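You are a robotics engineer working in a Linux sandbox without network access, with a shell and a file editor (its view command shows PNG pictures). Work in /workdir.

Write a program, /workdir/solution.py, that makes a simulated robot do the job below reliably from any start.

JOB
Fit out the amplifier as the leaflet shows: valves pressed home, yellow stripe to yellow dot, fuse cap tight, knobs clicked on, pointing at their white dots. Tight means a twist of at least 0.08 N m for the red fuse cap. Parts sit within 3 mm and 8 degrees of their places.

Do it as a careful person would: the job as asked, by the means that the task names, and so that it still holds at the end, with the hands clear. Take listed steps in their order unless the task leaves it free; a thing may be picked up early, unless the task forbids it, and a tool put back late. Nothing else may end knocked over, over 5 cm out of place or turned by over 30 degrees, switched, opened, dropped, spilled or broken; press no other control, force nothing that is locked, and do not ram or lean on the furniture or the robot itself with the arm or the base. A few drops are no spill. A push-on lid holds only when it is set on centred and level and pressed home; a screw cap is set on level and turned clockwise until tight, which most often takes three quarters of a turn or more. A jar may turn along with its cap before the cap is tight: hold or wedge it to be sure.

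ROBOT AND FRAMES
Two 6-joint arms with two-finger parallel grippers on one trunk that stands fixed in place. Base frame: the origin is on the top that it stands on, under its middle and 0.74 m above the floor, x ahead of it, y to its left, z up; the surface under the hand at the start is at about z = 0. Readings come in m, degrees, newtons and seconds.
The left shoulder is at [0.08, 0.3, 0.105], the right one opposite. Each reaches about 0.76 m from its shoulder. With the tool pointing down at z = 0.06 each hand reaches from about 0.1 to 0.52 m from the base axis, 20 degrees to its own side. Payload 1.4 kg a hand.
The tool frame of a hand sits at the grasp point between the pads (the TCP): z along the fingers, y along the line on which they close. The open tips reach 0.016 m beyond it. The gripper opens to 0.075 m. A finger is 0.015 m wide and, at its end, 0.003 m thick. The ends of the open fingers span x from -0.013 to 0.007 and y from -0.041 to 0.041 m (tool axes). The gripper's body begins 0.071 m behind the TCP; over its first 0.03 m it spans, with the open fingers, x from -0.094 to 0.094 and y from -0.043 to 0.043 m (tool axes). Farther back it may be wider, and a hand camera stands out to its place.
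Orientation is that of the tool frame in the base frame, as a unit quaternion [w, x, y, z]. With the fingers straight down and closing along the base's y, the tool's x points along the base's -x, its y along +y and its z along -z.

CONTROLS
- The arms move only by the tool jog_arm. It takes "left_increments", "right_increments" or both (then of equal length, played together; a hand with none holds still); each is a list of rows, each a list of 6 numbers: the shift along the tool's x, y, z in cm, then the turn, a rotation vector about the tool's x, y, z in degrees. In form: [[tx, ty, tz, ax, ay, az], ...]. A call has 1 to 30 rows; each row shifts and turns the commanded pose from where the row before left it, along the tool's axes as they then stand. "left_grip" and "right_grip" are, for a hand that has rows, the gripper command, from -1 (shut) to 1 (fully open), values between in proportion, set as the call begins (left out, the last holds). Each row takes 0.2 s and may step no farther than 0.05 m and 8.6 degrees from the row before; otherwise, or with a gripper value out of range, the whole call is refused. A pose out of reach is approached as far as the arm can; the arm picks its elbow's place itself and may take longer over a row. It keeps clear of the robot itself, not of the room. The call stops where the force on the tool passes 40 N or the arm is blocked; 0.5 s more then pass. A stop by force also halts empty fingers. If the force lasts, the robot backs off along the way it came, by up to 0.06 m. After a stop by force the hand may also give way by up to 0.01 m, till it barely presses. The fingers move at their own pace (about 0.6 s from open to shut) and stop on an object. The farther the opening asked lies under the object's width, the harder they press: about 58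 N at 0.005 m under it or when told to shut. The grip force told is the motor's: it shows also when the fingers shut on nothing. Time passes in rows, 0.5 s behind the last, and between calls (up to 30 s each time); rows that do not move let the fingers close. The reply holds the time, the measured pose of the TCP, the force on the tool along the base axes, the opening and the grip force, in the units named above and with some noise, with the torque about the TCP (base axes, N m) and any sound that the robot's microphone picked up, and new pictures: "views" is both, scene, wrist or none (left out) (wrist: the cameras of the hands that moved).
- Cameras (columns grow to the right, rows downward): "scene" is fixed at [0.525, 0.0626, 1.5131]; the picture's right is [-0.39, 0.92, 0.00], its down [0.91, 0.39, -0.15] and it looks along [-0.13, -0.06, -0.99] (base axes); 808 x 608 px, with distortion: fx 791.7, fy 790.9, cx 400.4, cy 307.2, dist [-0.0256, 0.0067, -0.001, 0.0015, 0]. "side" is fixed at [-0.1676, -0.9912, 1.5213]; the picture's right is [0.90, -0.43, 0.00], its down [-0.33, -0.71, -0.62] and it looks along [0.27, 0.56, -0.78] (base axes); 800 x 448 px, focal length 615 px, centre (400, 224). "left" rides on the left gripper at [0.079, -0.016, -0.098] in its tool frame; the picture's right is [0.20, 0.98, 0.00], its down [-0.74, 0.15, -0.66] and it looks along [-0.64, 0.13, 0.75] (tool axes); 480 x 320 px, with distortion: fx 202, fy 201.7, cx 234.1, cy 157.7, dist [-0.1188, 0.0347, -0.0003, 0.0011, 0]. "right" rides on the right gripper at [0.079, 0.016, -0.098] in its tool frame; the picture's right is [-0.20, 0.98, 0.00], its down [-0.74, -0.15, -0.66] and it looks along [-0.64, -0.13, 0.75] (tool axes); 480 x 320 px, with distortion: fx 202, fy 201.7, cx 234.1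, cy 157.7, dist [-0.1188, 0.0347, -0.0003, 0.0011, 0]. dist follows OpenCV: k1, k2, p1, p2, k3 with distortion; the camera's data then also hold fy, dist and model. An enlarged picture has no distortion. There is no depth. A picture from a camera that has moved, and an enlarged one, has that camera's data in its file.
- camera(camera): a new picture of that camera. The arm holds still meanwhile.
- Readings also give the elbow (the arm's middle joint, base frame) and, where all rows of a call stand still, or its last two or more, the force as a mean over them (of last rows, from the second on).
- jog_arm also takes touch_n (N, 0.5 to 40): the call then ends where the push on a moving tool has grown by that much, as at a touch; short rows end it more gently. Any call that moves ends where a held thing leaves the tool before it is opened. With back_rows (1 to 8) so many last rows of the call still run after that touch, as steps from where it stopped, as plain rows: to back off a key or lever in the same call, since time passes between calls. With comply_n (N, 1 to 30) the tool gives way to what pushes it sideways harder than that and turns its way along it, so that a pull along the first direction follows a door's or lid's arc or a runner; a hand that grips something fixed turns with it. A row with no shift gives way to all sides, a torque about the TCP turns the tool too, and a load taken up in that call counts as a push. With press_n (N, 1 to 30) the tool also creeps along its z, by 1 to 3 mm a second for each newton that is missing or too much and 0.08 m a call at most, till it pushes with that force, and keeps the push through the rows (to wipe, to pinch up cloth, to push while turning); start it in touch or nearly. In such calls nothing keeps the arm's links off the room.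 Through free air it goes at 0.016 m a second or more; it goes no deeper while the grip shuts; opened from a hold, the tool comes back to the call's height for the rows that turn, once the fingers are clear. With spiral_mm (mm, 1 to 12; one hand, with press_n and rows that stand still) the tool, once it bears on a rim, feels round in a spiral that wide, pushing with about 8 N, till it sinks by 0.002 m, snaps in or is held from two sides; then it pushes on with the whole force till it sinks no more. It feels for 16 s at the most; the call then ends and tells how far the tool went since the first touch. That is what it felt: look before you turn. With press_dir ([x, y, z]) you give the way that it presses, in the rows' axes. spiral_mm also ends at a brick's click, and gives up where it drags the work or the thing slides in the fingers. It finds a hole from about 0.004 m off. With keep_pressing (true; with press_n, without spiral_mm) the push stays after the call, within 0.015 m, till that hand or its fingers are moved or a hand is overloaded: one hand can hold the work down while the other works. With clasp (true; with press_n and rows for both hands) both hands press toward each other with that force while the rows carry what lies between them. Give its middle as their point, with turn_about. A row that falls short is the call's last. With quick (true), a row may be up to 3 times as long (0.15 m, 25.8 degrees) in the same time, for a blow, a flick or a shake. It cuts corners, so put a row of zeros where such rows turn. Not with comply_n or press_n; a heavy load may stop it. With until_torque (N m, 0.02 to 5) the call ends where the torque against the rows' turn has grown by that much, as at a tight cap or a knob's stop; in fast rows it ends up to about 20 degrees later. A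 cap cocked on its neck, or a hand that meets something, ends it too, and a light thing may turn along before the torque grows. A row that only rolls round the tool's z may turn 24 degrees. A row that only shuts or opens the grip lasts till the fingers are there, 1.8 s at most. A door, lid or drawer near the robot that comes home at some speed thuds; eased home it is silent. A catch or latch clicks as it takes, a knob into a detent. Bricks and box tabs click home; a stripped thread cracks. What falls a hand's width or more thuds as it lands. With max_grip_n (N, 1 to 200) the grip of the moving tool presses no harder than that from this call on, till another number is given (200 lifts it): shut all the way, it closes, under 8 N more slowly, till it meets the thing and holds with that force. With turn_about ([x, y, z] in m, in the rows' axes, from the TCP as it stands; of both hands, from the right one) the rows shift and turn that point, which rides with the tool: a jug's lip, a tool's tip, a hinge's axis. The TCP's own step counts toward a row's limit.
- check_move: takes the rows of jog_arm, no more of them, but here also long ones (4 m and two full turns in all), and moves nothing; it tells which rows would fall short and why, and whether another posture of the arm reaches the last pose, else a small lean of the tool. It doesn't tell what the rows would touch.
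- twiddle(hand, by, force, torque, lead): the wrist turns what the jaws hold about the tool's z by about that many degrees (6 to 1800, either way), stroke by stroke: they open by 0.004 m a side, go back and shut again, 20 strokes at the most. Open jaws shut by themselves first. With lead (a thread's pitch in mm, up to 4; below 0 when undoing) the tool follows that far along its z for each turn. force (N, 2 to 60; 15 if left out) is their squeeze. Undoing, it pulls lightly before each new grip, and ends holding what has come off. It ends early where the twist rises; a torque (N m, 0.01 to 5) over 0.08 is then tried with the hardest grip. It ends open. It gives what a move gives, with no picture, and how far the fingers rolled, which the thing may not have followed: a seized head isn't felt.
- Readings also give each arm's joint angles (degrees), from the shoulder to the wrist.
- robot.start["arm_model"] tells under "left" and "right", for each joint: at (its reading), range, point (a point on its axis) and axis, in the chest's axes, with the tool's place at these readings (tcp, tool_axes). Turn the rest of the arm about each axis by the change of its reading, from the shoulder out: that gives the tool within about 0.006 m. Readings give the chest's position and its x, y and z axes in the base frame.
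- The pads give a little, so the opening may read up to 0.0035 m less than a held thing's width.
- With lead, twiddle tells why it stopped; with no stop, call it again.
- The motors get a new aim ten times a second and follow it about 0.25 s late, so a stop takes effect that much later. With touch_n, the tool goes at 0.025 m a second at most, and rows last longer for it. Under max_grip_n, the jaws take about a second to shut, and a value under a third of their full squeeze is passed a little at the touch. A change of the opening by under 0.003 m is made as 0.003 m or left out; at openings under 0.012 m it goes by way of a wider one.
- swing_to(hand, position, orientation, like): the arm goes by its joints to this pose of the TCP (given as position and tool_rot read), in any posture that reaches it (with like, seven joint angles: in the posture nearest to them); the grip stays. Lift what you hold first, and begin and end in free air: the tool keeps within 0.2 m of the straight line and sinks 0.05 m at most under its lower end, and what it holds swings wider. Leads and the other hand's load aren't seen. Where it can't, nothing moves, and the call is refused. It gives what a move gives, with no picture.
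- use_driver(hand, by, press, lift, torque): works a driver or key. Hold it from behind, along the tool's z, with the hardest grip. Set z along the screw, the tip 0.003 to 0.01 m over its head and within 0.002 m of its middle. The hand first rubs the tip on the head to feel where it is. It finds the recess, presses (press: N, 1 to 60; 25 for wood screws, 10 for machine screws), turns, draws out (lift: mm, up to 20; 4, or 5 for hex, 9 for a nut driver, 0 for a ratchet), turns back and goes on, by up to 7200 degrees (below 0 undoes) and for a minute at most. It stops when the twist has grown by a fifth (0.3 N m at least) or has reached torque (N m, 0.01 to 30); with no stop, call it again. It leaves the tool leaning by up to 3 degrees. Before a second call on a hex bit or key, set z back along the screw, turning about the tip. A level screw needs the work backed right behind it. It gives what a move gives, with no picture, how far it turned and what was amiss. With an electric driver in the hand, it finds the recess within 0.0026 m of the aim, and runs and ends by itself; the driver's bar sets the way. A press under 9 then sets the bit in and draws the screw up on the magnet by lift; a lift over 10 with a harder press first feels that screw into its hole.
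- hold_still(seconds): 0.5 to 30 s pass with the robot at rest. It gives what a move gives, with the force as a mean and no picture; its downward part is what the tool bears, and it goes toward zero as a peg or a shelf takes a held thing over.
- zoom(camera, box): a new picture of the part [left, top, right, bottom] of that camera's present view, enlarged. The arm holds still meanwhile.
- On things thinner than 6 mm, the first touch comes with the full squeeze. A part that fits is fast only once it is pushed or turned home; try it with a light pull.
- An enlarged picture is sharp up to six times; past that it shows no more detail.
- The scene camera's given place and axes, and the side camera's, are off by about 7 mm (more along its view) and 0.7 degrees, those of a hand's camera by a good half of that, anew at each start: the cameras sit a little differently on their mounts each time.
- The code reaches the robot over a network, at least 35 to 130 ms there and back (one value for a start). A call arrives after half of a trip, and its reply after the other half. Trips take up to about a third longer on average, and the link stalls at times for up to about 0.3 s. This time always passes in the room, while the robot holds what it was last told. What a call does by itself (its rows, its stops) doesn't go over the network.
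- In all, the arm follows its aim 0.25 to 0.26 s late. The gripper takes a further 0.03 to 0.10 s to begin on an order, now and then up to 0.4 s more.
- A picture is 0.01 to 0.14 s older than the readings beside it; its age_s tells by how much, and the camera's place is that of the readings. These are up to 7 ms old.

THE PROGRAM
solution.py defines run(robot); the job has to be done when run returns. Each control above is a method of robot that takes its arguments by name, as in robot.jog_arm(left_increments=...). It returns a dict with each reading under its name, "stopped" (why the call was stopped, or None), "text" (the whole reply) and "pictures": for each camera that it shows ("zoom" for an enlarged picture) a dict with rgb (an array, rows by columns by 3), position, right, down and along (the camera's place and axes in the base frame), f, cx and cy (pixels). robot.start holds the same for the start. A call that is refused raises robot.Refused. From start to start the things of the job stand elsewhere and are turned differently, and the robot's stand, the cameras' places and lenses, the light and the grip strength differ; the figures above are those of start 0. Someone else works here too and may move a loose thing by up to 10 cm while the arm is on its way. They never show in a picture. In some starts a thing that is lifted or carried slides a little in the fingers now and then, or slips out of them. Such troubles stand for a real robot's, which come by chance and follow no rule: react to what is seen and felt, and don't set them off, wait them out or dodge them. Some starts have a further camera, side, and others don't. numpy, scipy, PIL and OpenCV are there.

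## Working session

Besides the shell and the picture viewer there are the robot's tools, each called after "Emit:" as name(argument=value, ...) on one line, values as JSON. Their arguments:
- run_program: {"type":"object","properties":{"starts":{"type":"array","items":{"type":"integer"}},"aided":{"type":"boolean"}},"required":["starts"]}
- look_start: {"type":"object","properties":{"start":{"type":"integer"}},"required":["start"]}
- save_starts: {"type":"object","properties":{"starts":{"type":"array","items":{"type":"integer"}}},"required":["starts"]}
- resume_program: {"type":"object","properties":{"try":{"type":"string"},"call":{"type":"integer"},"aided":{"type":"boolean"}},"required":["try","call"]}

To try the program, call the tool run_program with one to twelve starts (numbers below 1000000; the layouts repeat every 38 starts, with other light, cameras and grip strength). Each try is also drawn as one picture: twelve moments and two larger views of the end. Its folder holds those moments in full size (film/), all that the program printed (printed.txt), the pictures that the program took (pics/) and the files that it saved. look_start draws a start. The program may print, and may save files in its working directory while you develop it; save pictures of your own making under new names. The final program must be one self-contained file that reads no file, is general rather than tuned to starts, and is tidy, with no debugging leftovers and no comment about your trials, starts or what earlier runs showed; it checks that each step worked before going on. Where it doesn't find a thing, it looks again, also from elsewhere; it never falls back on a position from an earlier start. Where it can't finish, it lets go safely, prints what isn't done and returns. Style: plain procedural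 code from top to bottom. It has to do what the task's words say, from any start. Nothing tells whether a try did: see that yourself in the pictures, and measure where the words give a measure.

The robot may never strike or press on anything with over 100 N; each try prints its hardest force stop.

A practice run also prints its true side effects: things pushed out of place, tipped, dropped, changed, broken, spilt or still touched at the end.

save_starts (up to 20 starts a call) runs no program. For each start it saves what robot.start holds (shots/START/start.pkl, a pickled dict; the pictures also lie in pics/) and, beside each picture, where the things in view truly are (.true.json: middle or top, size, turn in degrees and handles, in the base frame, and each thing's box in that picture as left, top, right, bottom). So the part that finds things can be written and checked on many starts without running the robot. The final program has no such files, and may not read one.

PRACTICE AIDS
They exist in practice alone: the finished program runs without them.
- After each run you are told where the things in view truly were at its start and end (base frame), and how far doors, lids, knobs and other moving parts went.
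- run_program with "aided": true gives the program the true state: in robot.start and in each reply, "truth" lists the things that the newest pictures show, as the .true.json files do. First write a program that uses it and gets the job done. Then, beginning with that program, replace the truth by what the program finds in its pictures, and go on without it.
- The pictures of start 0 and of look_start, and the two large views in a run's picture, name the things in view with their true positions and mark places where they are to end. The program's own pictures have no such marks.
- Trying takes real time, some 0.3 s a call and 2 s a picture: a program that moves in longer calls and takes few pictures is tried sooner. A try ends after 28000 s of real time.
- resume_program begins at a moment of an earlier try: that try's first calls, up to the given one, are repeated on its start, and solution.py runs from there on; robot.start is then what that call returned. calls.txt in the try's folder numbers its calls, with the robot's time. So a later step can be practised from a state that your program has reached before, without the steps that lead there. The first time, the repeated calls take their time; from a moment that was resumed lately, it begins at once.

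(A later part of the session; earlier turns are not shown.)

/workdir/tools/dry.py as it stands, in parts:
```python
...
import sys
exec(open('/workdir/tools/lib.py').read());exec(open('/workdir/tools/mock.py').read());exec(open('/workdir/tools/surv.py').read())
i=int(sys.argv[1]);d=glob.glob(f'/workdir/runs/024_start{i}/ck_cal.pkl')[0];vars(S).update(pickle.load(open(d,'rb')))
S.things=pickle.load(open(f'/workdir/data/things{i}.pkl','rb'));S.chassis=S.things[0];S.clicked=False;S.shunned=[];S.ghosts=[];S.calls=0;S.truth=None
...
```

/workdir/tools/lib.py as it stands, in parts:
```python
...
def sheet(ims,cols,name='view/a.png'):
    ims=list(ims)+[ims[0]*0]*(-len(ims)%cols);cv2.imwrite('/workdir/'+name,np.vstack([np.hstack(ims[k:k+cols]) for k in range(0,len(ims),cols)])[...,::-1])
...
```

```bash
cd /workdir; cat src/e_outline.py src/f_finding.py | grep -v '# dev$' | cut -c1-200 | head -c 29000
```

```text
# ---------------------------------------------------------------- fitting outlines to pictures

# What shows of each round part, in mm.  Sides: height and radius at both ends, and a
# weight; rims: height, radius and a weight.
VALVE_SIDES, VALVE_RIMS = [(1.5, 15.7, 19, 15.75, 2.0), (-10, 4, -2, 4, 0.3)], [(0.3, 15.65, 1.5)]
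SIDES = {
    "tall": VALVE_SIDES + [(25, 14.2, 80, 14.3, 0.5)],
    "short": VALVE_SIDES + [(25, 13.4, 48, 13.5, 0.5)],
    "fat": VALVE_SIDES + [(26, 15.4, 53, 21.7, 0.5), (63, 21.6, 80, 15.6, 0.4), (83, 15.5, 92, 15.5, 0.3)],
    "can": [(2, 19.45, 74, 19.45, 0.7)],
    "knob": [(1, 12.1, 16.5, 12.1, 1.0)],
    "cap": [(4, 13, 22, 13, 1.0)],
    "fuse": [(1, 3.05, 6, 3.05, 1.0), (8, 2.9, 24, 2.9, 0.5), (26, 3.05, 31, 3.05, 2.0)],
}
RIMS = {
    "tall": VALVE_RIMS + [(20.1, 15.8, 0.4), (32.3, 12.3, 0.5), (75, 12.3, 0.4)],
    "short": VALVE_RIMS + [(19.4, 15.9, 0.5), (26.3, 11.8, 0.4), (45.1, 11.5, 0.4)],
    "fat": VALVE_RIMS + [(20.3, 15.7, 0.6), (35.3, 13.4, 0.4), (84, 13, 0.4)],
    "can": [(0, 19.4, 0.7), (79, 17.3, 1.0), (79, 6.7, 3.0)],
    "knob": [(0.3, 12.1, 1.0), (17.4, 11.9, 1.0)],
    "cap": [(0, 12.4, 1.0), (25.6, 12.1, 1.0)],
    "fuse": [(0.4, 2.95, 1.0), (25.5, 3.0, 1.0), (31.6, 2.95, 1.0)],
}
DOMES = {"tall": (82.5, 13.7, 6.3, 0.8), "short": (50, 13.1, 7, 0.8), "fat": (93, 14, 8, 0.8)}
HEIGHT = {"tall": 91 * MM, "short": 58 * MM, "fat": 102 * MM, "can": 79 * MM, "knob": 18 * MM, "cap": 26 * MM,
          "fuse": 32 * MM, "large block": BLOCK_TOP, "small block": BLOCK_TOP}
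VALVES = ("tall", "short", "fat")
OPAQUE = {kind: [rod(15.3, 0.6, 19.5), rod(13.8, 1, 21.5), rod(6, 26, z), rod(radius - 1.5, z, z + 4)]
          for kind, (z, radius, _, _) in DOMES.items()}
OPAQUE.update(can=[rod(18.5, 0.5, 75), rod(16.5, 70, 78.5)], knob=[rod(11.4, 0.5, 17.3)], cap=[rod(11.9, 0.5, 25.3)],
              fuse=[rod(2.6, 0.5, 31.4)])
OPAQUE.update({kind: [(centre, half - 0.5 * MM, 0) for centre, half, _ in SOLIDS[kind]] for kind in HOLES})


def middle(item):
    return carry(item.pose, HEIGHT[item.kind] / 2 * UP)


def circle(z, radius, weight, x=0.0, y=0.0):
    angle = np.linspace(0, 2 * np.pi, int(2.5 * radius) + 6, endpoint=False)
    cos, sin, one = np.cos(angle), np.sin(angle), np.ones(len(angle))
    return np.c_[x + radius * cos, y + radius * sin, z * one, -sin, cos, 0 * one, weight * one]


def block_edges(kind):
    x, y, _ = SOLIDS[kind][0][1] / MM
    rows = [lattice(np.arange(4 - x, x, 5), (-y, y), (0, 18), [1], [0], [0], [0.5]),
            lattice((-x, x), np.arange(4 - y, y, 5), (0, 18), [0], [1], [0], [0.5])]
    rows += [circle(18, 10.25, 1.0, *hole[:2] / MM) for hole in HOLES[kind]]
    return rows + [circle(18, 4, 0.5, *FUSE_HOLE[:2] / MM)] * (kind == "small block")


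def dome_edge(eye, z, radius, rise, weight):
    stretch = np.array([radius, radius, rise])
    toward = unit((eye - z * UP) / stretch)
    level = unit(np.cross(toward, [1e-6, 0, 1]))
    axes = np.array([level, np.cross(toward, level), toward])
    rows = circle(0, radius, weight)
    points, tangents = rows[:, :3] / radius @ axes * stretch, unit(rows[:, 3:6] @ axes * stretch)
    return np.c_[points + z * UP, tangents, rows[:, 6]][points[:, 2] > -1]


def round_edges(kind, eye):
    away, azimuth = np.hypot(*eye[:2]), np.arctan2(eye[1], eye[0])
    rows = [circle(*rim) for rim in RIMS[kind]] + ([dome_edge(eye, *DOMES[kind])] if kind in DOMES else [])
    for z0, r0, z1, r1, weight in SIDES[kind]:
        slope = (r1 - r0) / (z1 - z0)
        grazing = (r0 - slope * (z0 - eye[2])) / max(away, 1e-6)
        if abs(grazing) < 0.9:
            z = np.linspace(z0, z1, int((z1 - z0) / 2.5) + 2)
            for angle in azimuth + np.array([-1, 1]) * np.arccos(grazing):
                out = np.array([np.cos(angle), np.sin(angle), 0])
                points = np.outer(r0 + slope * (z - z0), out) + np.outer(z, UP)
                rows.append(np.c_[points, np.tile(unit(slope * out + UP), (len(z), 1)), np.full(len(z), weight)])
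        elif abs(slope) > 0.1:
            rows.append(circle(*((z0, r0) if r0 > r1 else (z1, r1)), weight))
    return rows


def outline(kind, eye):
    """Points on the edges that an eye (in the thing's frame) sees, their tangents and weights."""
    rows = np.vstack(block_edges(kind) if kind in HOLES else round_edges(kind, eye / MM))
    return rows[:, :3] * MM, rows[:, 3:6], rows[:, 6]


def robot_balls(view):
    """Balls in the world that cover the robot as it stands when a picture is taken."""
    found = []
    for hand, arm in S.arm.items():
        frames = true_frames(hand, view.joints if hand == view.camera else arm.joints)
        groups = [(6, finger_balls(arm.opening)), (6, body_balls(hand)[:-1 if hand == view.camera else None])]
        groups += [(k, np.array(balls) * MM) for k, balls in ARM_BALLS.items() if hand != view.camera]
        groups += [(k, lattice([0], [0], heights, [radius]) * MM)
                   for k, heights, radius in ((0, (-75, -45), 36), (1, (0, 45, 95), 44))]
        found += [np.c_[carry(frames[k], balls[:, :3]), balls[:, 3] * 1.15 + MM] for k, balls in groups]
    return np.vstack(found)


def toward_eye(view, points):
    """Steps from each point toward a view's camera."""
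    return points[:, None] + unit(view.pose[:3, 3] - points)[:, None] * np.geomspace(1.5 * MM, 0.12, 20)[:, None]


def facing(view, points, item):
    """Which points an item's own body leaves in sight."""
    return solid_distance(OPAQUE[item.kind], carry(inverse(item.pose), toward_eye(view, points))).min(1) > 0


def in_sight(view, points, others=()):
    """Which points lie in a picture, hidden neither by the robot nor by these things."""
    if len(points) > 2000:
        return in_batches(lambda some: in_sight(view, some, others), points, 2000)
    eye = view.pose[:3, 3]
    centres = view.robot[:, :3] - eye
    along = unit(points - eye) @ centres.T
    seen = ~((along > 0) & (along < length(points - eye)[:, None])
             & ((centres ** 2).sum(1) - along ** 2 < view.robot[:, 3] ** 2)).any(1)
    seen &= (np.abs(project(view, points) + 0.5 - view.size / 2) < view.size / 2 - 3).all(1)
    if others and seen.any():
        seen[seen] = gap(toward_eye(view, points[seen]), np.zeros(1), others, -1.0, 0.0) > -MM
    return seen


def edge_profiles(view, item, reach, others):
    """How strong an edge the picture has across each visible point of an item's outline.

    Returns the points, the directions across, weights, strengths from 0 to 1 at 49
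    offsets within the reach, and the weights of the points that other things hide.
    """
    eye = view.pose[:3, 3]
    points, tangents, weights = outline(item.kind, carry(inverse(item.pose), eye))
    points, tangents = carry(item.pose, points), tangents @ item.pose[:3, :3].T
    across = np.cross(tangents, unit(points - eye))
    weights, across = weights * length(across), unit(across)
    front, seen = facing(view, points, item), in_sight(view, points, others)
    covered = weights[front & ~seen]
    points, tangents, across, weights = (column[front & seen] for column in (points, tangents, across, weights))
    if not len(points):
        return points, across, weights, np.zeros((0, 49)), covered
    step, pixel = reach / 24, length(points - eye).mean() / view.f
    fine = int(np.ceil(step / pixel))
    blur = max(1.0 * pixel, 0.7 * step, 0.2 * MM)
    offsets = np.arange(-28 * fine, 28 * fine + 1) * step / fine
    grid = (points[:, None, None] + tangents[:, None, None] * np.linspace(-0.9, 0.9, 5)[:, None, None] * MM
            + across[:, None, None] * offsets[:, None])
    colours = np.log(sample(view, grid).mean(1) + 25)
    slope = length(ndimage.gaussian_filter1d(colours, blur * fine / step, axis=1, order=1)) * blur * fine / step
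    strength = np.nan_to_num(slope[:, 4 * fine:-4 * fine:fine])
    return points, across, weights, strength / (strength + 0.06), covered


def fit_outline(item, views, frame, doubt, others):
    """Move an item till its outline lies on the pictures' edges.

    `doubt` tells how far it may shift along and turn about the axes of `frame`.
    Returns the new pose and how well edges back the outline there, from 0 to 1.
    """
    doubt, state = np.array(doubt, float), np.zeros(6)
    trial = thing(item.kind, item.pose)
    spread = max(doubt[:3].max(), doubt[3:].max() * HEIGHT[item.kind] / 2)
    for reach, stepper in ((max(3 * spread, 4 * MM), best_step), (3.5 * MM, best_step), (2 * MM, fine_step),
                           (2 * MM, fine_step), (2 * MM, None)):
        points, across, weights, strength, covered = map(
            np.concatenate, zip(*(edge_profiles(view, trial, reach, others) for view in views)))
        if weights.sum() < 6:
            return item.pose, 0.0
        if stepper:
            centre = carry(frame, doubt[:3] * state[:3])
            effect = np.c_[across @ frame[:3, :3], np.cross(points - centre, across) @ frame[:3, :3]] * doubt
            state = state + stepper(effect / (reach / 24), weights, strength, state)
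            trial.pose = frame @ from_vector(doubt * state) @ inverse(frame) @ item.pose
    crests = (strength[:, 1:-1] > strength[:, :-2]) & (strength[:, 1:-1] >= strength[:, 2:])
    hits = (strength[:, 1:-1] * crests * np.exp(-0.5 * (np.arange(-23, 24) / 7) ** 2)).max(1)
    return trial.pose, hits @ weights / max(weights.sum(), 0.7 * (weights.sum() + covered.sum()))


def best_step(effect, weights, strength, state):
    """Random search, ever narrower, for the change of state that gathers most edge strength."""
    best = np.zeros(6)
    rows = np.arange(len(effect))
    shape = np.linalg.cholesky(np.linalg.inv(np.eye(6) + (effect.T * weights) @ effect / weights.sum() / 14 ** 2))
    for width in (1.0, 0.6, 0.35, 0.2, 0.1):
        smooth = ndimage.gaussian_filter1d(strength, 2.5 * width, axis=1)
        smooth[:, [0, -1]] = strength.mean(1, keepdims=True)
        steps = best + np.vstack([np.zeros(6), S.random.normal(0, width, (800, 6)) @ shape.T])
        gathered = smooth[rows, np.clip(np.rint(steps @ effect.T).astype(int) + 24, 0, 48)] @ weights
        best = steps[(gathered - 0.25 * ((state + steps) ** 2).sum(1)).argmax()]
    return best


def fine_step(effect, weights, strength, state):
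    """Robust least-squares change of state toward the nearest strong edges."""
    rows = np.arange(len(effect))
    place = np.clip((strength * np.exp(-0.5 * ((np.arange(49) - 24) / 16) ** 2)).argmax(1), 1, 47)
    for _ in range(3):
        a, b, c = (strength[rows, place + k] for k in (-1, 0, 1))
        place = np.clip(place + (c > b) * 1 - (a > b), 1, 47)
    offsets = place - 24 + np.clip((a - c) / np.minimum(2 * (a - 2 * b + c), -1e-6), -1, 1)
    change = np.zeros(6)
    for scale in (10, 6, 3.6, 3.6):
        trust = weights * (b / 6) ** 2 / (1 + ((offsets - effect @ change) / scale) ** 2)
        change = np.linalg.solve((effect.T * trust) @ effect + np.eye(6), (effect.T * trust) @ offsets - state)
    return change


# ---------------------------------------------------------------- finding things

# Ranges of log brightness, log red over green and log green over blue, against the table's grey.
COLOURS = {
    "dull": ((-9, 0.1), (-0.25, 0.42), (-0.25, 0.42)),
    "red": ((-9, 9), (0.75, 9), (-0.3, 0.5)),
    "brown": ((-1.8, -0.2), (0.37, 0.85), (0.2, 0.85)),
    "wood": ((-1.3, 0.4), (0.12, 0.5), (0.2, 0.7)),
    "cream": ((-0.2, 9), (0.0, 0.2), (0.05, 0.24)),
    "plain": ((-9, 9), (-0.2, 0.16), (-0.2, 0.14)),
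}
# Coloured stretches of each part in mm: from and to which height, radius, and by which radius the colour has ended.
PATCHES = {
    "tall": [("black", 2, 19.5, 15.7, 21), ("glassy", 26, 86, 14, 23)],
    "short": [("red", 2, 19.5, 15.7, 21), ("glassy", 26, 54, 13, 22)],
    "fat": [("brown", 2, 19.5, 15.7, 21), ("glassy", 26, 96, 15, 30)],
    "can": [("spot", 79, 79, 4.5, 12)],
    "knob": [("cream", 3, 16, 12, 18)],
    "cap": [("red", 3, 23, 12.5, 19)],
}
STOCK = {"large block": 1, "small block": 1, "tall": 4, "fat": 1, "short": 2, "can": 2, "fuse": 1, "cap": 1, "knob": 3}
WORK_AREA = lattice(np.arange(0, 0.72, 0.003), np.arange(-0.78, 0.78, 0.003), [0])
TILES = lattice(np.arange(0.1, 0.75, 0.2), np.arange(-0.6, 0.65, 0.2), [0])
LEANS = {"tall": (92, 25), "short": (97, 30), "fat": (98, 83, 25)}
BORES = {"knob": (3.5, 8), "cap": (7, 10.5)}  # the radii in mm of the hole underneath and of the face round it


def table_grey(view, logs):
    """The table's colour in a picture of log colours: the commonest among the near greys."""
    table = sample(view, WORK_AREA[::23], logs)
    table = table[np.isfinite(table[:, 0])]
    table = table if len(table) > 30 else logs[::6, ::6].reshape(-1, 3)
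    table = table[np.ptp(table, axis=1) <= max(0.4, np.percentile(np.ptp(table, axis=1), 10))]
    grey = np.median(table[table.mean(1) >= np.percentile(table.mean(1), 30)], 0)
    for width in (0.1, 0.06, 0.04):
        off = table - grey
        grey += np.average(off, 0, np.exp(-(np.ptp(off, axis=1) / width) ** 2 - (off.mean(1) / 0.3) ** 2) + 1e-12)
    return grey


def colour_maps(view):
    """How much each pixel of a view has each colour, from 0 to 255."""
    logs = np.log(cv2.GaussianBlur(np.float32(view.rgb), (0, 0), 0.6) + 12)
    red, green, blue = cv2.split(logs - table_grey(view, logs))
    light = (red + green + blue) / 3
    maps = dict.fromkeys(COLOURS, 1.0)
    for colour, ranges in COLOURS.items():
        for tint, (low, high), soft in zip((light, red - green, green - blue), ranges, (0.3, 0.06, 0.05)):
            maps[colour] *= np.clip(np.minimum(tint - low, high - tint) / soft + 0.5, 0, 1)
    width = max(3 * MM * view.f / view.pose[2, 3] * -view.pose[2, 2], 1.2)
    grain = cv2.GaussianBlur(np.abs(light - cv2.GaussianBlur(light, (0, 0), width)), (0, 0), width)
    raised = cv2.morphologyEx(light, cv2.MORPH_TOPHAT, np.ones((int(6 * width) * 2 + 1,) * 2))
    dull, plain = maps.pop("dull"), maps.pop("plain")
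    maps.update(glassy=np.clip(grain / 0.1 - 0.2, 0, 1) * dull, black=np.clip(-light / 0.9 - 0.25, 0, 1) * dull,
                spot=np.clip((cv2.GaussianBlur(light, (0, 0), 3 * width) - light) / 0.15 - 0.3, 0, 1),
                table=plain * ((raised < 0.2) | (light < 0.1)))
    maps = {colour: np.uint8(255 * image) for colour, image in maps.items()}
    for base in ("black", "brown", "red"):  # closed over the stripe and over highlights
        maps[base] = cv2.morphologyEx(maps[base], cv2.MORPH_CLOSE, np.ones((int(width) * 2 + 3,) * 2))
    return maps


def coloured(view, colour, points):
    """How much a view has a colour at these points, from 0 to 1; NaN outside the picture."""
    view.colours = view.colours or colour_maps(view)
    return sample(view, points, view.colours[colour]) / 255


def share(view, colour, points):
    """The share of each set of points (..., m, 3) that falls on a colour."""
    return np.nan_to_num(coloured(view, colour, points)).mean(-1)


def rings(radius, heights, count=12):
    angles, z = lattice(np.arange(count) * 2 * np.pi / count, heights).T
    return np.c_[radius * np.cos(angles), radius * np.sin(angles), z] * MM


def probes(kind, pose):
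    """For each colour of a thing, points in its frame that show it and points round about that do not."""
    if kind in HOLES:
        half, along = SOLIDS[kind][0][1], (-0.8, -0.4, 0, 0.4, 0.8)
        edge = np.vstack([lattice(along, (-1, 1), [0]), lattice((-1, 1), along, [0])])
        return [("wood", edge * (half - 5 * MM) + BLOCK_TOP * UP, edge * (half + 8 * MM) + BLOCK_TOP * UP)]
    found = []
    for colour, bottom, top, radius, beyond in PATCHES[kind]:
        level = rings(1, [0]) / MM @ pose[:3, :3]
        outside = (level * beyond + np.outer((top + bottom) / 2 + (top - bottom) * 0.3 * level[:, 2], UP)) * MM
        inside = rings(0.7 * radius, np.linspace(bottom + 1, top - 1, 3 + int((top - bottom) / 20)), 6)
        found.append((colour, inside, outside[np.abs(level[:, 2]) < 0.8]))
    return found


def contrast(view, kind, poses):
    """How well the colours of a thing stand out at each of some poses that lean alike, up to 1."""
    scores = [share(view, colour, carry(poses, inside)) * (1 - 0.8 * share(view, colour, carry(poses, outside)))
              for colour, inside, outside in probes(kind, poses[0])]
    return np.prod(scores, 0) ** (1 / len(scores))


def resting(kind, tilt):
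    """The pose of a thing that rests at a tilt on the plane z = 0, its middle over the origin."""
    if not tilt:
        return np.eye(4)
    pose = turn(1, tilt) @ shift(-HEIGHT[kind] / 2 * UP)
    profile = np.array([(radius, 0, z) for z0, r0, z1, r1, _ in SIDES[kind] for z, radius in ((z0, r0), (z1, r1))]
                       + [(radius, 0, z) for z, radius, _ in RIMS[kind]]) * MM
    return lifted(pose, -carry(pose, profile)[:, 2].min())


def ground(points):
    """Height of the table, a block or the chassis under each point."""
    heights = np.zeros(len(points))
    for item in S.things:
        if item.kind == "chassis" or item.kind in HOLES:
            over = (np.abs(carry(inverse(item.pose), points)[:, :2]) < SOLIDS[item.kind][0][1][:2]).all(1)
            heights[over] = PLATE if item is S.chassis else BLOCK_TOP
    return heights


def guesses(view, kind, tilt, places):
    """Poses at a tilt at which a picture's colours suggest a thing, the best first."""
    rest, block, things = resting(kind, tilt), kind in HOLES, solid_things() + fixed_things()
    colour, inside, _ = probes(kind, rest)[0]
    key = carry(rest, inside.mean(0))
    steep = 0 < tilt < 60 * DEG
    spots = places + np.outer(0 if block or steep else ground(places), UP)
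    probe = key[2] * UP + rings(22 if block else 3, [0], 5)
    spots = spots[in_batches(lambda some: share(view, colour, some[:, None] + probe), spots, 10000) > 0.4]
    spots = spots[in_sight(view, spots + key[2] * UP, things)]
    inner, outer = (spots[:, None] + key[2] * UP + rings(radius, [0]) for radius in ((22, 110) if block else (3, 30)))
    merit = share(view, colour, inner) * (1 - share(view, colour, outer)) ** 0.5
    spots = spots[np.argsort(-merit)[:min((merit > 0.3).sum(), 3000)]]
    angles = np.arange(0, 180, 4) if block else np.arange(0, 360, 9) if tilt else np.zeros(1)
    turned = turn(2, angles * DEG) @ shift(-key * [1, 1, 0]) @ rest
    poses = (np.float32(shift(spots)) @ np.float32(turned[:, None])).reshape(-1, 4, 4)
    scores = in_batches(lambda some: contrast(view, kind, some), poses) if len(poses) else np.zeros(0)
    poses, kept = poses[np.argsort(-scores)[:min((scores > 0.25).sum(), 20000)]], []
    depth = overlap(kind, poses, things)
    poses = poses[(depth < 8 * MM) & ((depth > -9 * MM) | (not steep))]  # a steep valve leans on something
    while len(poses) and len(kept) < (4 if block else 4 + STOCK[kind] * (10 if tilt > 1 else 3)):
        kept.append(from_vector(to_vector(poses[0])))
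        ends = carry(inverse(poses[0]) @ poses, np.outer([0, HEIGHT[kind]], UP))
        poses = poses[length((ends - ends[0]) * [1, 1, 0.7]).max(1) > (0.02 if block else 0.014)]
    return kept


def oblongs(view, kind, spot):
    """Merits and poses round a spot at which a picture's edges suggest a part that lies on its side."""
    radius, half = SOLIDS[kind][0][2], HEIGHT[kind] / 2
    step, angles, merits = np.sqrt(radius * MM) / 2.5, np.arange(0, 180, 9) * DEG, []
    places, cells = plane_points(shift(spot), 0.1 + half, step), plane_points(np.eye(4), 1.3 * half, step)[..., :2]
    places[..., 2] = radius + ground(places.reshape(-1, 3)).reshape(places.shape[:2]) * (kind == "fuse")
    slope = np.stack(np.gradient(ndimage.gaussian_filter(np.log(sample(view, places).mean(-1) + 25), 0.8)), -1)
    for axes in turn(2, angles)[:, :2, :2]:
        strength = np.nan_to_num(np.abs(slope @ axes))
        strength = np.maximum(strength - 0.7 * strength[..., ::-1], 0)
        strength = np.float32(strength / (strength + 0.04))
        edges = [(0, (end * half, 0), (1.5 * step, 0.8 * radius)) for end in (-1, 1)]
        edges += [(1, centre, (0.3 * half, step)) for centre in lattice((-0.7 * half, 0.7 * half), (-radius, radius))]
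        strips = [(way, (np.abs(cells @ axes - centre) < size).all(-1)) for way, centre, size in edges]
        backing = [cv2.filter2D(strength[..., way], -1, strip / strip.sum()) + 0.1 for way, strip in strips]
        merits.append(np.prod(backing, 0))
    merits = np.array(merits) ** (1 / 6)
    k, i, j = np.nonzero((merits == ndimage.maximum_filter(merits, (5, 7, 7), mode="wrap")) & (merits > 0.4))
    poses = shift(places[i, j] - radius * UP) @ turn(2, angles[k]) @ resting(kind, np.pi / 2)
    return [(merit, pose) for merit, pose, place in zip(merits[k, i, j], poses, places[i, j])
            if np.abs(place - spot)[:2].max() < 0.102 and overlap(kind, pose, solid_things() + fixed_things()) < 2 * MM]


def solid_things(*spared):
    spared = [getattr(item, "stands_for", item) for item in spared]
    return [item for item in S.things if item.kind != "clutter" and not any(item is other for other in spared)]


def tipped(pose):
    return abs(pose[2, 2]) < np.cos(10 * DEG)


def refit(item, views, spread, height=0.0):
    """Fit a resting thing to pictures; returns how well its edges and its colour agree with them.

    It keeps its height and lean unless a doubt of the `height` is given.
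    """
    axis, lies = item.pose[:3, 2], tipped(item.pose)
    frame = shift(middle(item)) @ turn(2, np.arctan2(axis[1], axis[0]))
    swivel = spread / 0.1 if item.kind in HOLES else 2 * spread / HEIGHT[item.kind] * lies
    tipping = (1.5 * DEG if item.home else 0.75 * swivel * (height > 0)) * (item.kind in VALVES)
    doubt = np.maximum([spread * (1 + lies), spread, height, tipping * (lean(item.pose) < 1), tipping, swivel], 1e-6)
    item.pose, edges = fit_outline(item, views, frame, doubt, solid_things(item))
    return edges * np.clip(0.6 + 0.7 * colour_match(item, views), 0, 1)


def settle(item, views, spread, height):
    """Refit a thing from several starts round about and keep the best."""
    steps = np.vstack([np.zeros(3), rings(3 * spread / MM, [0], 6)])
    trials = [stand_in(item, pose=shift(step) @ item.pose) for step in steps]
    scores = [refit(trial, views, spread, height) for trial in trials]
    item.pose = trials[np.argmax(scores)].pose
    return refit(item, views, 1.5 * MM, height)


def slack(item):
    """The doubt of a loose thing's height: none if it stands, some if it lies and may lean on something."""
    return 1.2 * MM * tipped(item.pose)


def colour_match(item, views):
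    """The share of a thing's visible face that has its main colour."""
    if item.kind == "fuse" or (item.kind == "can" and lean(item.pose) > 1):
        return 1.0
    colour, points, _ = probes(item.kind, item.pose)[0]
    inward = points
    if item.kind not in HOLES:
        _, bottom, top, radius, _ = PATCHES[item.kind][0]
        points, inward = (rings(radius + extra, np.linspace(bottom, top, 5), 24) for extra in (0.5, -0.8))
    points, inward, others = carry(item.pose, points), carry(item.pose, inward), solid_things(item)
    values = np.concatenate([coloured(view, colour, inward)[facing(view, points, item) & in_sight(view, points, others)]
                             for view in views])
    return np.nansum(values) / (np.isfinite(values).sum() + 2)


def overlap(kind, poses, things):
    """How deep a thing at one or more poses reaches into any of these things."""
    heights = np.linspace(0.2, 0.8, 5) * HEIGHT[kind]
    radii = np.minimum(0.8 * SOLIDS[kind][0][2], 0.8 * np.minimum(heights, heights[::-1]))
    return -gap(carry(poses, np.outer(heights, UP)), radii, things, -1.0, 0.01)


def enlarged(views, spot):
    """An enlarged view round a spot: one of these, or a new one, which is added."""
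    for view in views[1:]:
        if length(view.spot - spot) < MM:
            return view
    views.append(look(views[0].camera, around(spot, 0.17 if views[0].camera == "scene" else 0.12)))
    views[-1].spot = spot
    return views[-1]


def closer(views, item):
    """An enlarged view that shows a thing well, if the first of these views shows it at all."""
    points = around(corners(item), 8 * MM)
    for view in views[1:]:
        if (np.abs(project(view, points) / view.size - 0.5) < 0.5).all():
            return view
    return enlarged(views, np.round(middle(item), 1)) if in_sight(views[0], points).any() else views[0]


def fallen(views, kind):
    """Poses in which a part other than a valve may lie on its side."""
    if kind in ("knob", "cap"):
        return [pose @ turn(2, angle) @ resting(kind, np.pi / 2)
                for pose in guesses(views[0], kind, 0, WORK_AREA) for angle in np.arange(0, 180, 30) * DEG]
    near = length(TILES - views[0].pose[:3, 3]) < (2 if views[0].camera == "scene" else 0.5)
    found = [entry for spot in TILES[near] if in_sight(views[0], spot + rings(70, [0])).mean() > 0.3
             for entry in oblongs(enlarged(views, spot), kind, spot)]
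    poses = [pose for _, pose in sorted(found, key=lambda entry: -entry[0])[:20]]
    return poses + [reversed_pose(kind, pose) for pose in poses if kind == "can"]


def candidates(views, kind, odd):
    """Things of a kind that may be in these views; if asked also in `odd` poses, as after a fall."""
    if kind == "fuse":
        poses = [item.pose @ shift(FUSE_HOLE - 14 * MM * UP) for item in S.things if item.kind == "small block"]
    else:
        poses = [pose for tilt in LEANS.get(kind, [0]) if odd or not 0 < tilt < 60
                 for pose in guesses(views[0], kind, tilt * DEG, WORK_AREA[::2 if kind in HOLES else 1])]
    if kind == "small block":
        poses += [pose @ turn(2, np.pi) for pose in poses]
    if kind == "tall":  # dark all over, so that its ends are easily mistaken
        poses += [pose @ shift(0.078 * UP) @ turn(0, np.pi) for pose in poses if lean(pose) > 60 * DEG]
    if odd and kind in S.strayed and kind not in VALVES:
        poses += fallen(views, kind)
    return [thing(kind, pose) for pose in poses]


def holes():
    return [item.pose @ shift(hole) for item in S.things if item.kind in HOLES for hole in HOLES[item.kind]]


def best_valve(pose, views, spread):
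    """The kind of valve that best explains the pictures at a pose, and its score."""
    trials = [thing(kind, pose) for kind in VALVES]
    scores = [refit(trial, views, spread) + 0.08 * (missing(trial.kind) > 0) for trial in trials]
    return trials[np.argmax(scores)], max(scores)


def find_in_holes(views):
    """Add the valves that cover holes of the blocks."""
    found = []
    for hole in holes():
        rim, view = carry(hole, rings(13, [0.5], 24)), closer(views, thing("short", hole))
        if share(view, "wood", rim) < 0.6:
            found.append(best_valve(hole, [view], 1.5 * MM))
    for item, score in sorted(found, key=lambda entry: -entry[1]):
        seen = in_sight(views[0], carry(item.pose, rings(13, [0.5], 24)), solid_things())
        if score > 0.25 and overlap(item.kind, item.pose, solid_things()) < 3 * MM and seen.mean() > 0.3:
            S.things.append(item)


def missing(kind):
    return max(STOCK[kind] - sum(item.kind == kind for item in S.things), 0)


def alike(item, other, distance):
    """Whether two things are of one kind and lie much the same."""
    return (item.kind == other.kind and length(middle(other) - middle(item)) < distance
            and (item.kind in VALVES or abs(item.pose[:3, 2] @ other.pose[:3, 2]) > 0.9))


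def find(views, kinds, needed, odd=False):
    """Add what these views show of the things that are missing."""
    found = []
    for kind in filter(missing, kinds):
        for item in candidates(views, kind, odd):
            view = closer(views, item)
            score = refit(item, [view], 3 * MM, slack(item))
            known = (any(best > score and alike(item, other, 4 * MM) for best, other in found)
                     or any(alike(item, other, 0.015) for other in S.ghosts))
            if score > 0.2 if kind in HOLES else score > 0.4 and not known:
                score = settle(item, [view], (1 if kind == "fuse" and tipped(item.pose) else 3) * MM, slack(item))
                found.append((score, item))
    for score, item in sorted(found, key=lambda entry: -entry[0]):
        score -= 0.15 * (item.kind == "can")  # much else looks a little like one
        others = [other for other in solid_things() if item.kind != "fuse" or other.kind not in HOLES]
        if score > needed and missing(item.kind) and overlap(item.kind, item.pose, others) < 3 * MM:
            S.things.append(item)


def reversed_pose(kind, pose):
    return pose @ shift(HEIGHT[kind] * UP) @ turn(0, np.pi)


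def turn_right_way(item, views):
    """Turn a part end for end if its dark hole shows at the other end, or not at its own; returns whether it did."""
    inner, outer = BORES[item.kind]
    disc, signs = np.vstack([rings(inner * scale, [-0.3]) for scale in (0.3, 0.6, 0.9)]), 
```

```bash
cd /workdir; export OMP_NUM_THREADS=1 OPENBLAS_NUM_THREADS=1
cat tools/lib.py; cat > tools/zs.py <<'E'
"""usage: zs.py RUN t0 t1 [cols] [width] -- contact sheet of the zoom pictures between two robot times"""
import sys
exec(open('/workdir/tools/lib.py').read())
import re
f='/workdir/runs/'+sys.argv[1];t0,t1=map(float,sys.argv[2:4]);cols=int(sys.argv[4]) if len(sys.argv)>4 else 4;w=int(sys.argv[5]) if len(sys.argv)>5 else 400
calls=[l.split() for l in open(f+'/calls.txt') if l[0].isdigit()];zs=[(int(c[0]),float(c[1])) for c in calls if c[3]=='zoom']
pics=sorted(glob.glob(f+'/pics/*zoom*.png'),key=lambda p:int(re.findall(r'\d+',os.path.basename(p))[0]))
ims=[]
for z,p in zip(zs,pics):
    if t0<=z[1]<=t1:
        im=cv2.resize(cv2.imread(p)[...,::-1],(w,w*2//3),interpolation=cv2.INTER_AREA);cv2.putText(im,'%d %.0fs'%z,(4,18),0,.55,(255,255,0),2);ims.append(im);print(z,os.path.basename(p))
sheet(ims,cols)
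E
python3 tools/zs.py 049_start230 845 892 2 700
```

```text
# offline access to the program's modules
import glob,pickle,sys,os,time
for f in sorted(glob.glob('/workdir/src/[a-z]_*.py')): exec(compile(open(f).read(),f,'exec'))
np.set_printoptions(precision=2,suppress=True,linewidth=170)
def fake(start): set_up(SimpleNamespace(start=start))
def drawn(view,items,others=(),size=None,crop=None):
    im=view.rgb.astype(np.uint8);K=2;im=cv2.resize(im,None,fx=K,fy=K,interpolation=cv2.INTER_CUBIC)
    for it in items:
        P=edge_profiles(view,it,2*MM,others)[0]
        for u in (project(view,P) if len(P) else []): cv2.circle(im,tuple(np.rint((u+.5)*K-.5).astype(int)),1,(0,255,0),-1)
    if crop is not None:
        u=project(view,middle(items[0]));w=int(crop*view.f/length(middle(items[0])-view.pose[:3,3])*K);im=cv2.getRectSubPix(im,(w,w),tuple(map(float,u*K)))
    return im if size is None else cv2.resize(im,size,interpolation=cv2.INTER_AREA)
def sheet(ims,cols,name='view/a.png'):
    ims=list(ims)+[ims[0]*0]*(-len(ims)%cols);cv2.imwrite('/workdir/'+name,np.vstack([np.hstack(ims[k:k+cols]) for k in range(0,len(ims),cols)])[...,::-1])
def log(*a): print(*a)
def versus(it,view=None): return ''
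def checkpoint(n): pass
def keep_views(*a): pass
(489, 847.6) 539_zoom.png
(491, 852.2) 541_zoom.png
(515, 889.2) 566_zoom.png
(517, 891.2) 568_zoom.png
```

View /workdir/view/a.png

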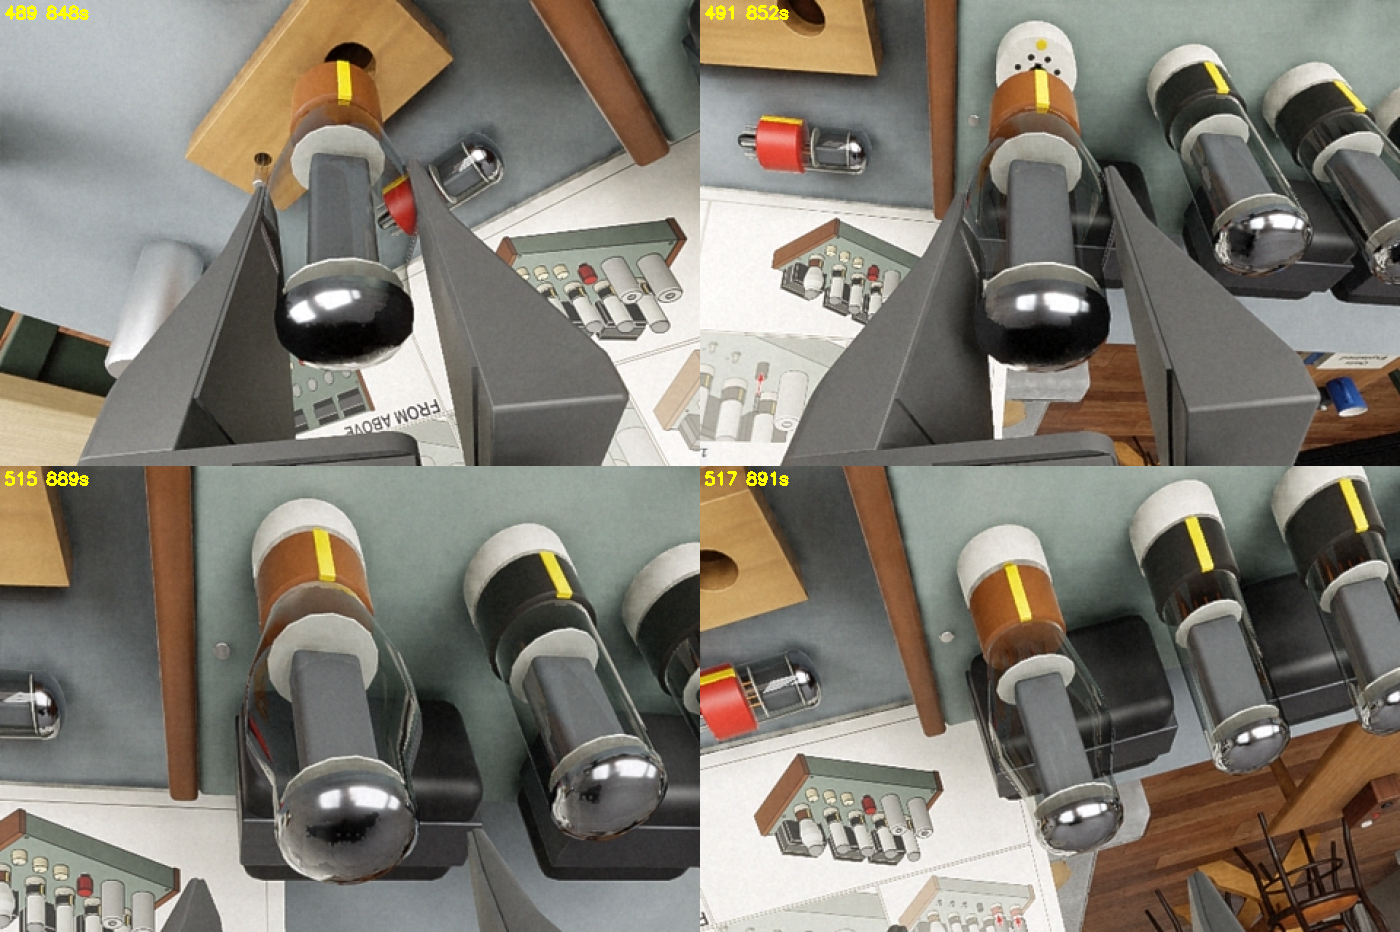

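```bash
cd /workdir; export OMP_NUM_THREADS=1 OPENBLAS_NUM_THREADS=1
grep -n '# dev' src/i_handling.py | cut -c1-260; grep -l "not in its seat" runs/04*/printed.txt runs/04*/log.txt 2>/dev/null; grep -h "not in its seat" runs/04*/printed.txt | cut -c1-100; python3 tools/zs.py 049_start265 880 1010 4 380 | wc -l
```

```text
40:    S.scores = round(score, 2), round(max([found for found, _ in options[1:]] or [0]), 2), best  # dev
52:    log('hold', *S.scores[:2], 'apart %d' % S.scores[2], 'SLID' * bool(has_slid), 'moved', (inverse(frame) @ item.pose - arm.gripped)[:3, 3] * 1000, to_vector(inverse(frame) @ item.pose @ inverse(arm.gripped))[3:] / DEG, 'w %.1f' % (arm.opening * 1000), ver
56:        log('  spin', item.mark, item.profile)  # dev
82:    log('reach', item.kind, hand, round(score, 2), (middle(item) - expected) * 1000, versus(item, view))  # dev
100:        log('  shut at', arm.opening * 1000)  # dev
138:        log('  dragging', round(part, 2), behind * 1000, S.reply[hand + '_force'])  # dev
143:    log('  dragged', route.move * 1000, (tool(hand) - start)[:3, 3] * 1000, S.reply[hand + '_force'])  # dev
187:        log('  felt', offset(hand, beside) * 1000, S.reply[hand + '_force'])  # dev
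194:    log('  change', change * 1000, round(ray[2], 2))  # dev
218:        log('  tap', round(ledge * 1000), target[:2] * 1000, offset(hand, goal) * 1000, S.reply[hand + '_force'])  # dev
233:    log('  sink', round(height * 1000), force, offset(hand, goal) * 1000, S.reply[hand + '_force'], S.reply.get('heard', ''))  # dev
266:        log('  key', angle, lag / DEG, S.reply[hand + '_torque'][2])  # dev
281:        log('  relaxed', force, S.clicked, offset(hand, goal) * 1000, to_vector(inverse(goal) @ held_pose(hand))[3:] / DEG)  # dev
300:    log('put', arm.held.kind, pose[:3, 3] * 1000, 'lean', round(lean(pose) / DEG), 'tilt', round(180 - lean(arm.hold) / DEG))  # dev
314:        log('  block', round(score, 2), round(colour_match(trial, [view]), 2), (trial.pose @ inverse(block.pose) @ pose - pose)[:3, 3] * 1000, versus(trial, view))  # dev
355:    log('seated', round(score, 2), error * np.repeat([1000, 1 / DEG], 3), item.kind == 'knob' and item.profile, versus(item, view))  # dev
360:        log('  again', error * np.repeat([1000, 1 / DEG], 3))  # dev
376:        log('  hold changed')  # dev
408:    log('  lag', round(to_vector(tool(hand) @ inverse(poses[-1]))[5] / DEG, 2), S.reply[hand + '_torque'], S.reply[hand + '_grasp_force'])  # dev
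417:    log('stroke', hand, 10 * (len(grips) - 1), 'tilt', np.arccos(-grips[0, 2, 2]) / DEG)  # dev
429:        log('  turned', turned, stands)  # dev
435:    log('screwed', (cap.pose - seat)[:3, 3] * 1000, versus(cap, view))  # dev
runs/049_start230/printed.txt
runs/042_start54/log.txt
runs/045_start83/log.txt
891 s: the fat valve is not in its seat; looking again
12
```

View /workdir/view/a.png

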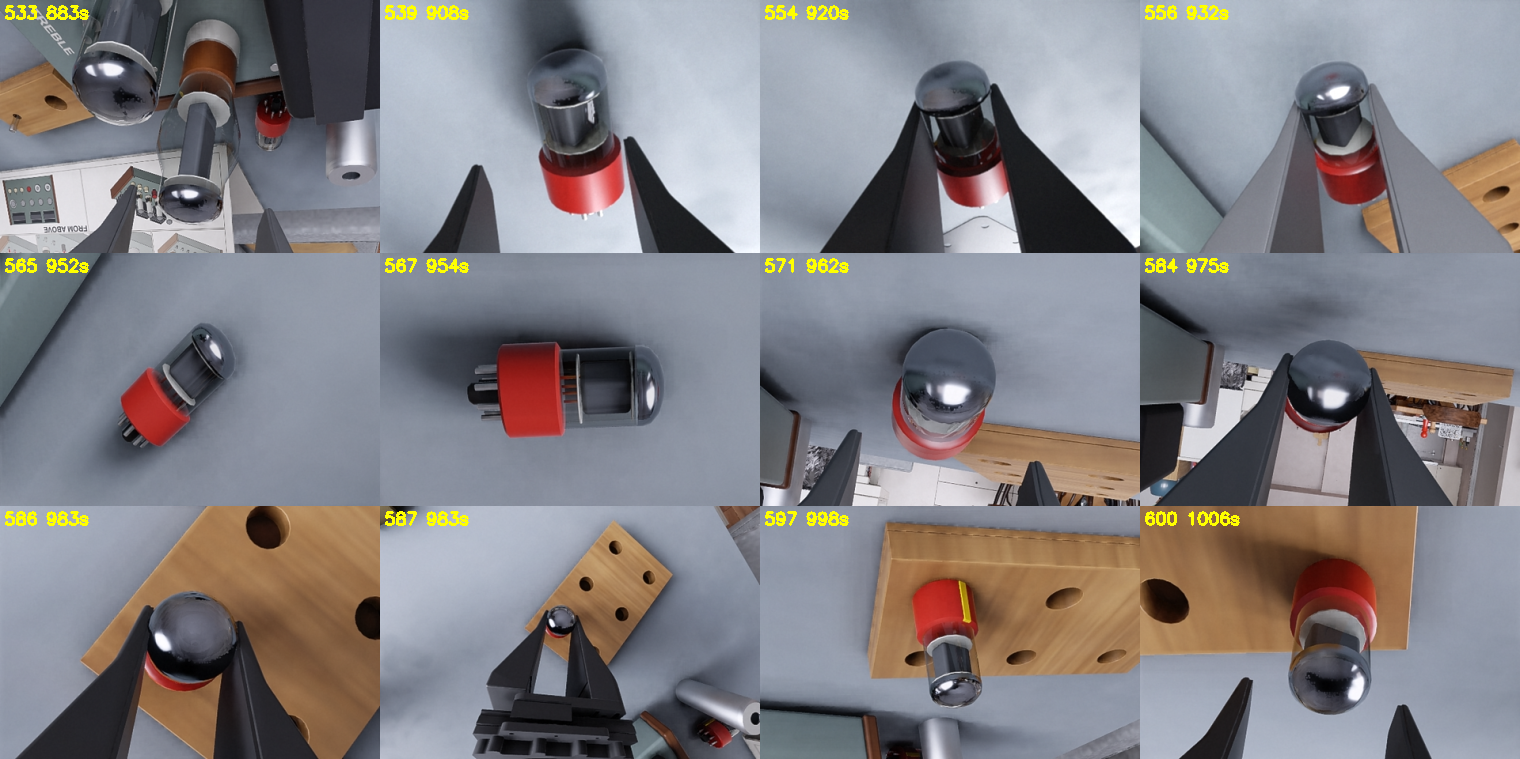

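```bash
cd /workdir; export OMP_NUM_THREADS=1 OPENBLAS_NUM_THREADS=1
python3 tools/zs.py 049_start265 1010 1250 7 240 | wc -l; grep -B12 -A6 "not in its seat" runs/042_start54/log.txt runs/045_start83/log.txt | cut -c1-220 | grep -E "seated|again|SETBACK|relaxed"
```

```text
48
runs/042_start54/log.txt-[753] seated 0.74 [-0.  -0.6  0.7  0.   0.   0. ] False | err [0.  0.5 0.2] lean 0/0
runs/042_start54/log.txt-[780] seated 0.57 [-0.6  0.4 -4.2 -0.  -0.   0. ] False | err [ 16.4 -12.5   8.8] lean 0/90
runs/042_start54/log.txt-[784]   again [ -0.2  -5.2  -5.3   0.   -0.  165. ]
runs/042_start54/log.txt:[784] SETBACK the fuse is not in its seat
runs/042_start54/log.txt-[792] SETBACK no fuse can be reached
runs/042_start54/log.txt-[798] SETBACK no fuse can be reached
runs/045_start83/log.txt-[1095]   relaxed 20 True [ 0.3 -2.2  4.1] [-0.1 -1.6  0.1]
runs/045_start83/log.txt-[1099] seated 0.75 [-0.   0.7 -0.8  0.  -0.  -7.3] ((1.25), (0.72), -7) | err [-0.7 -0.5 -0.8] lean 0/0 spin -0
runs/045_start83/log.txt-[1102]   again [ 0.5  0.  -0.6 -0.  -0.  -7.7]
runs/045_start83/log.txt:[1102] SETBACK the knob is not in its seat
```

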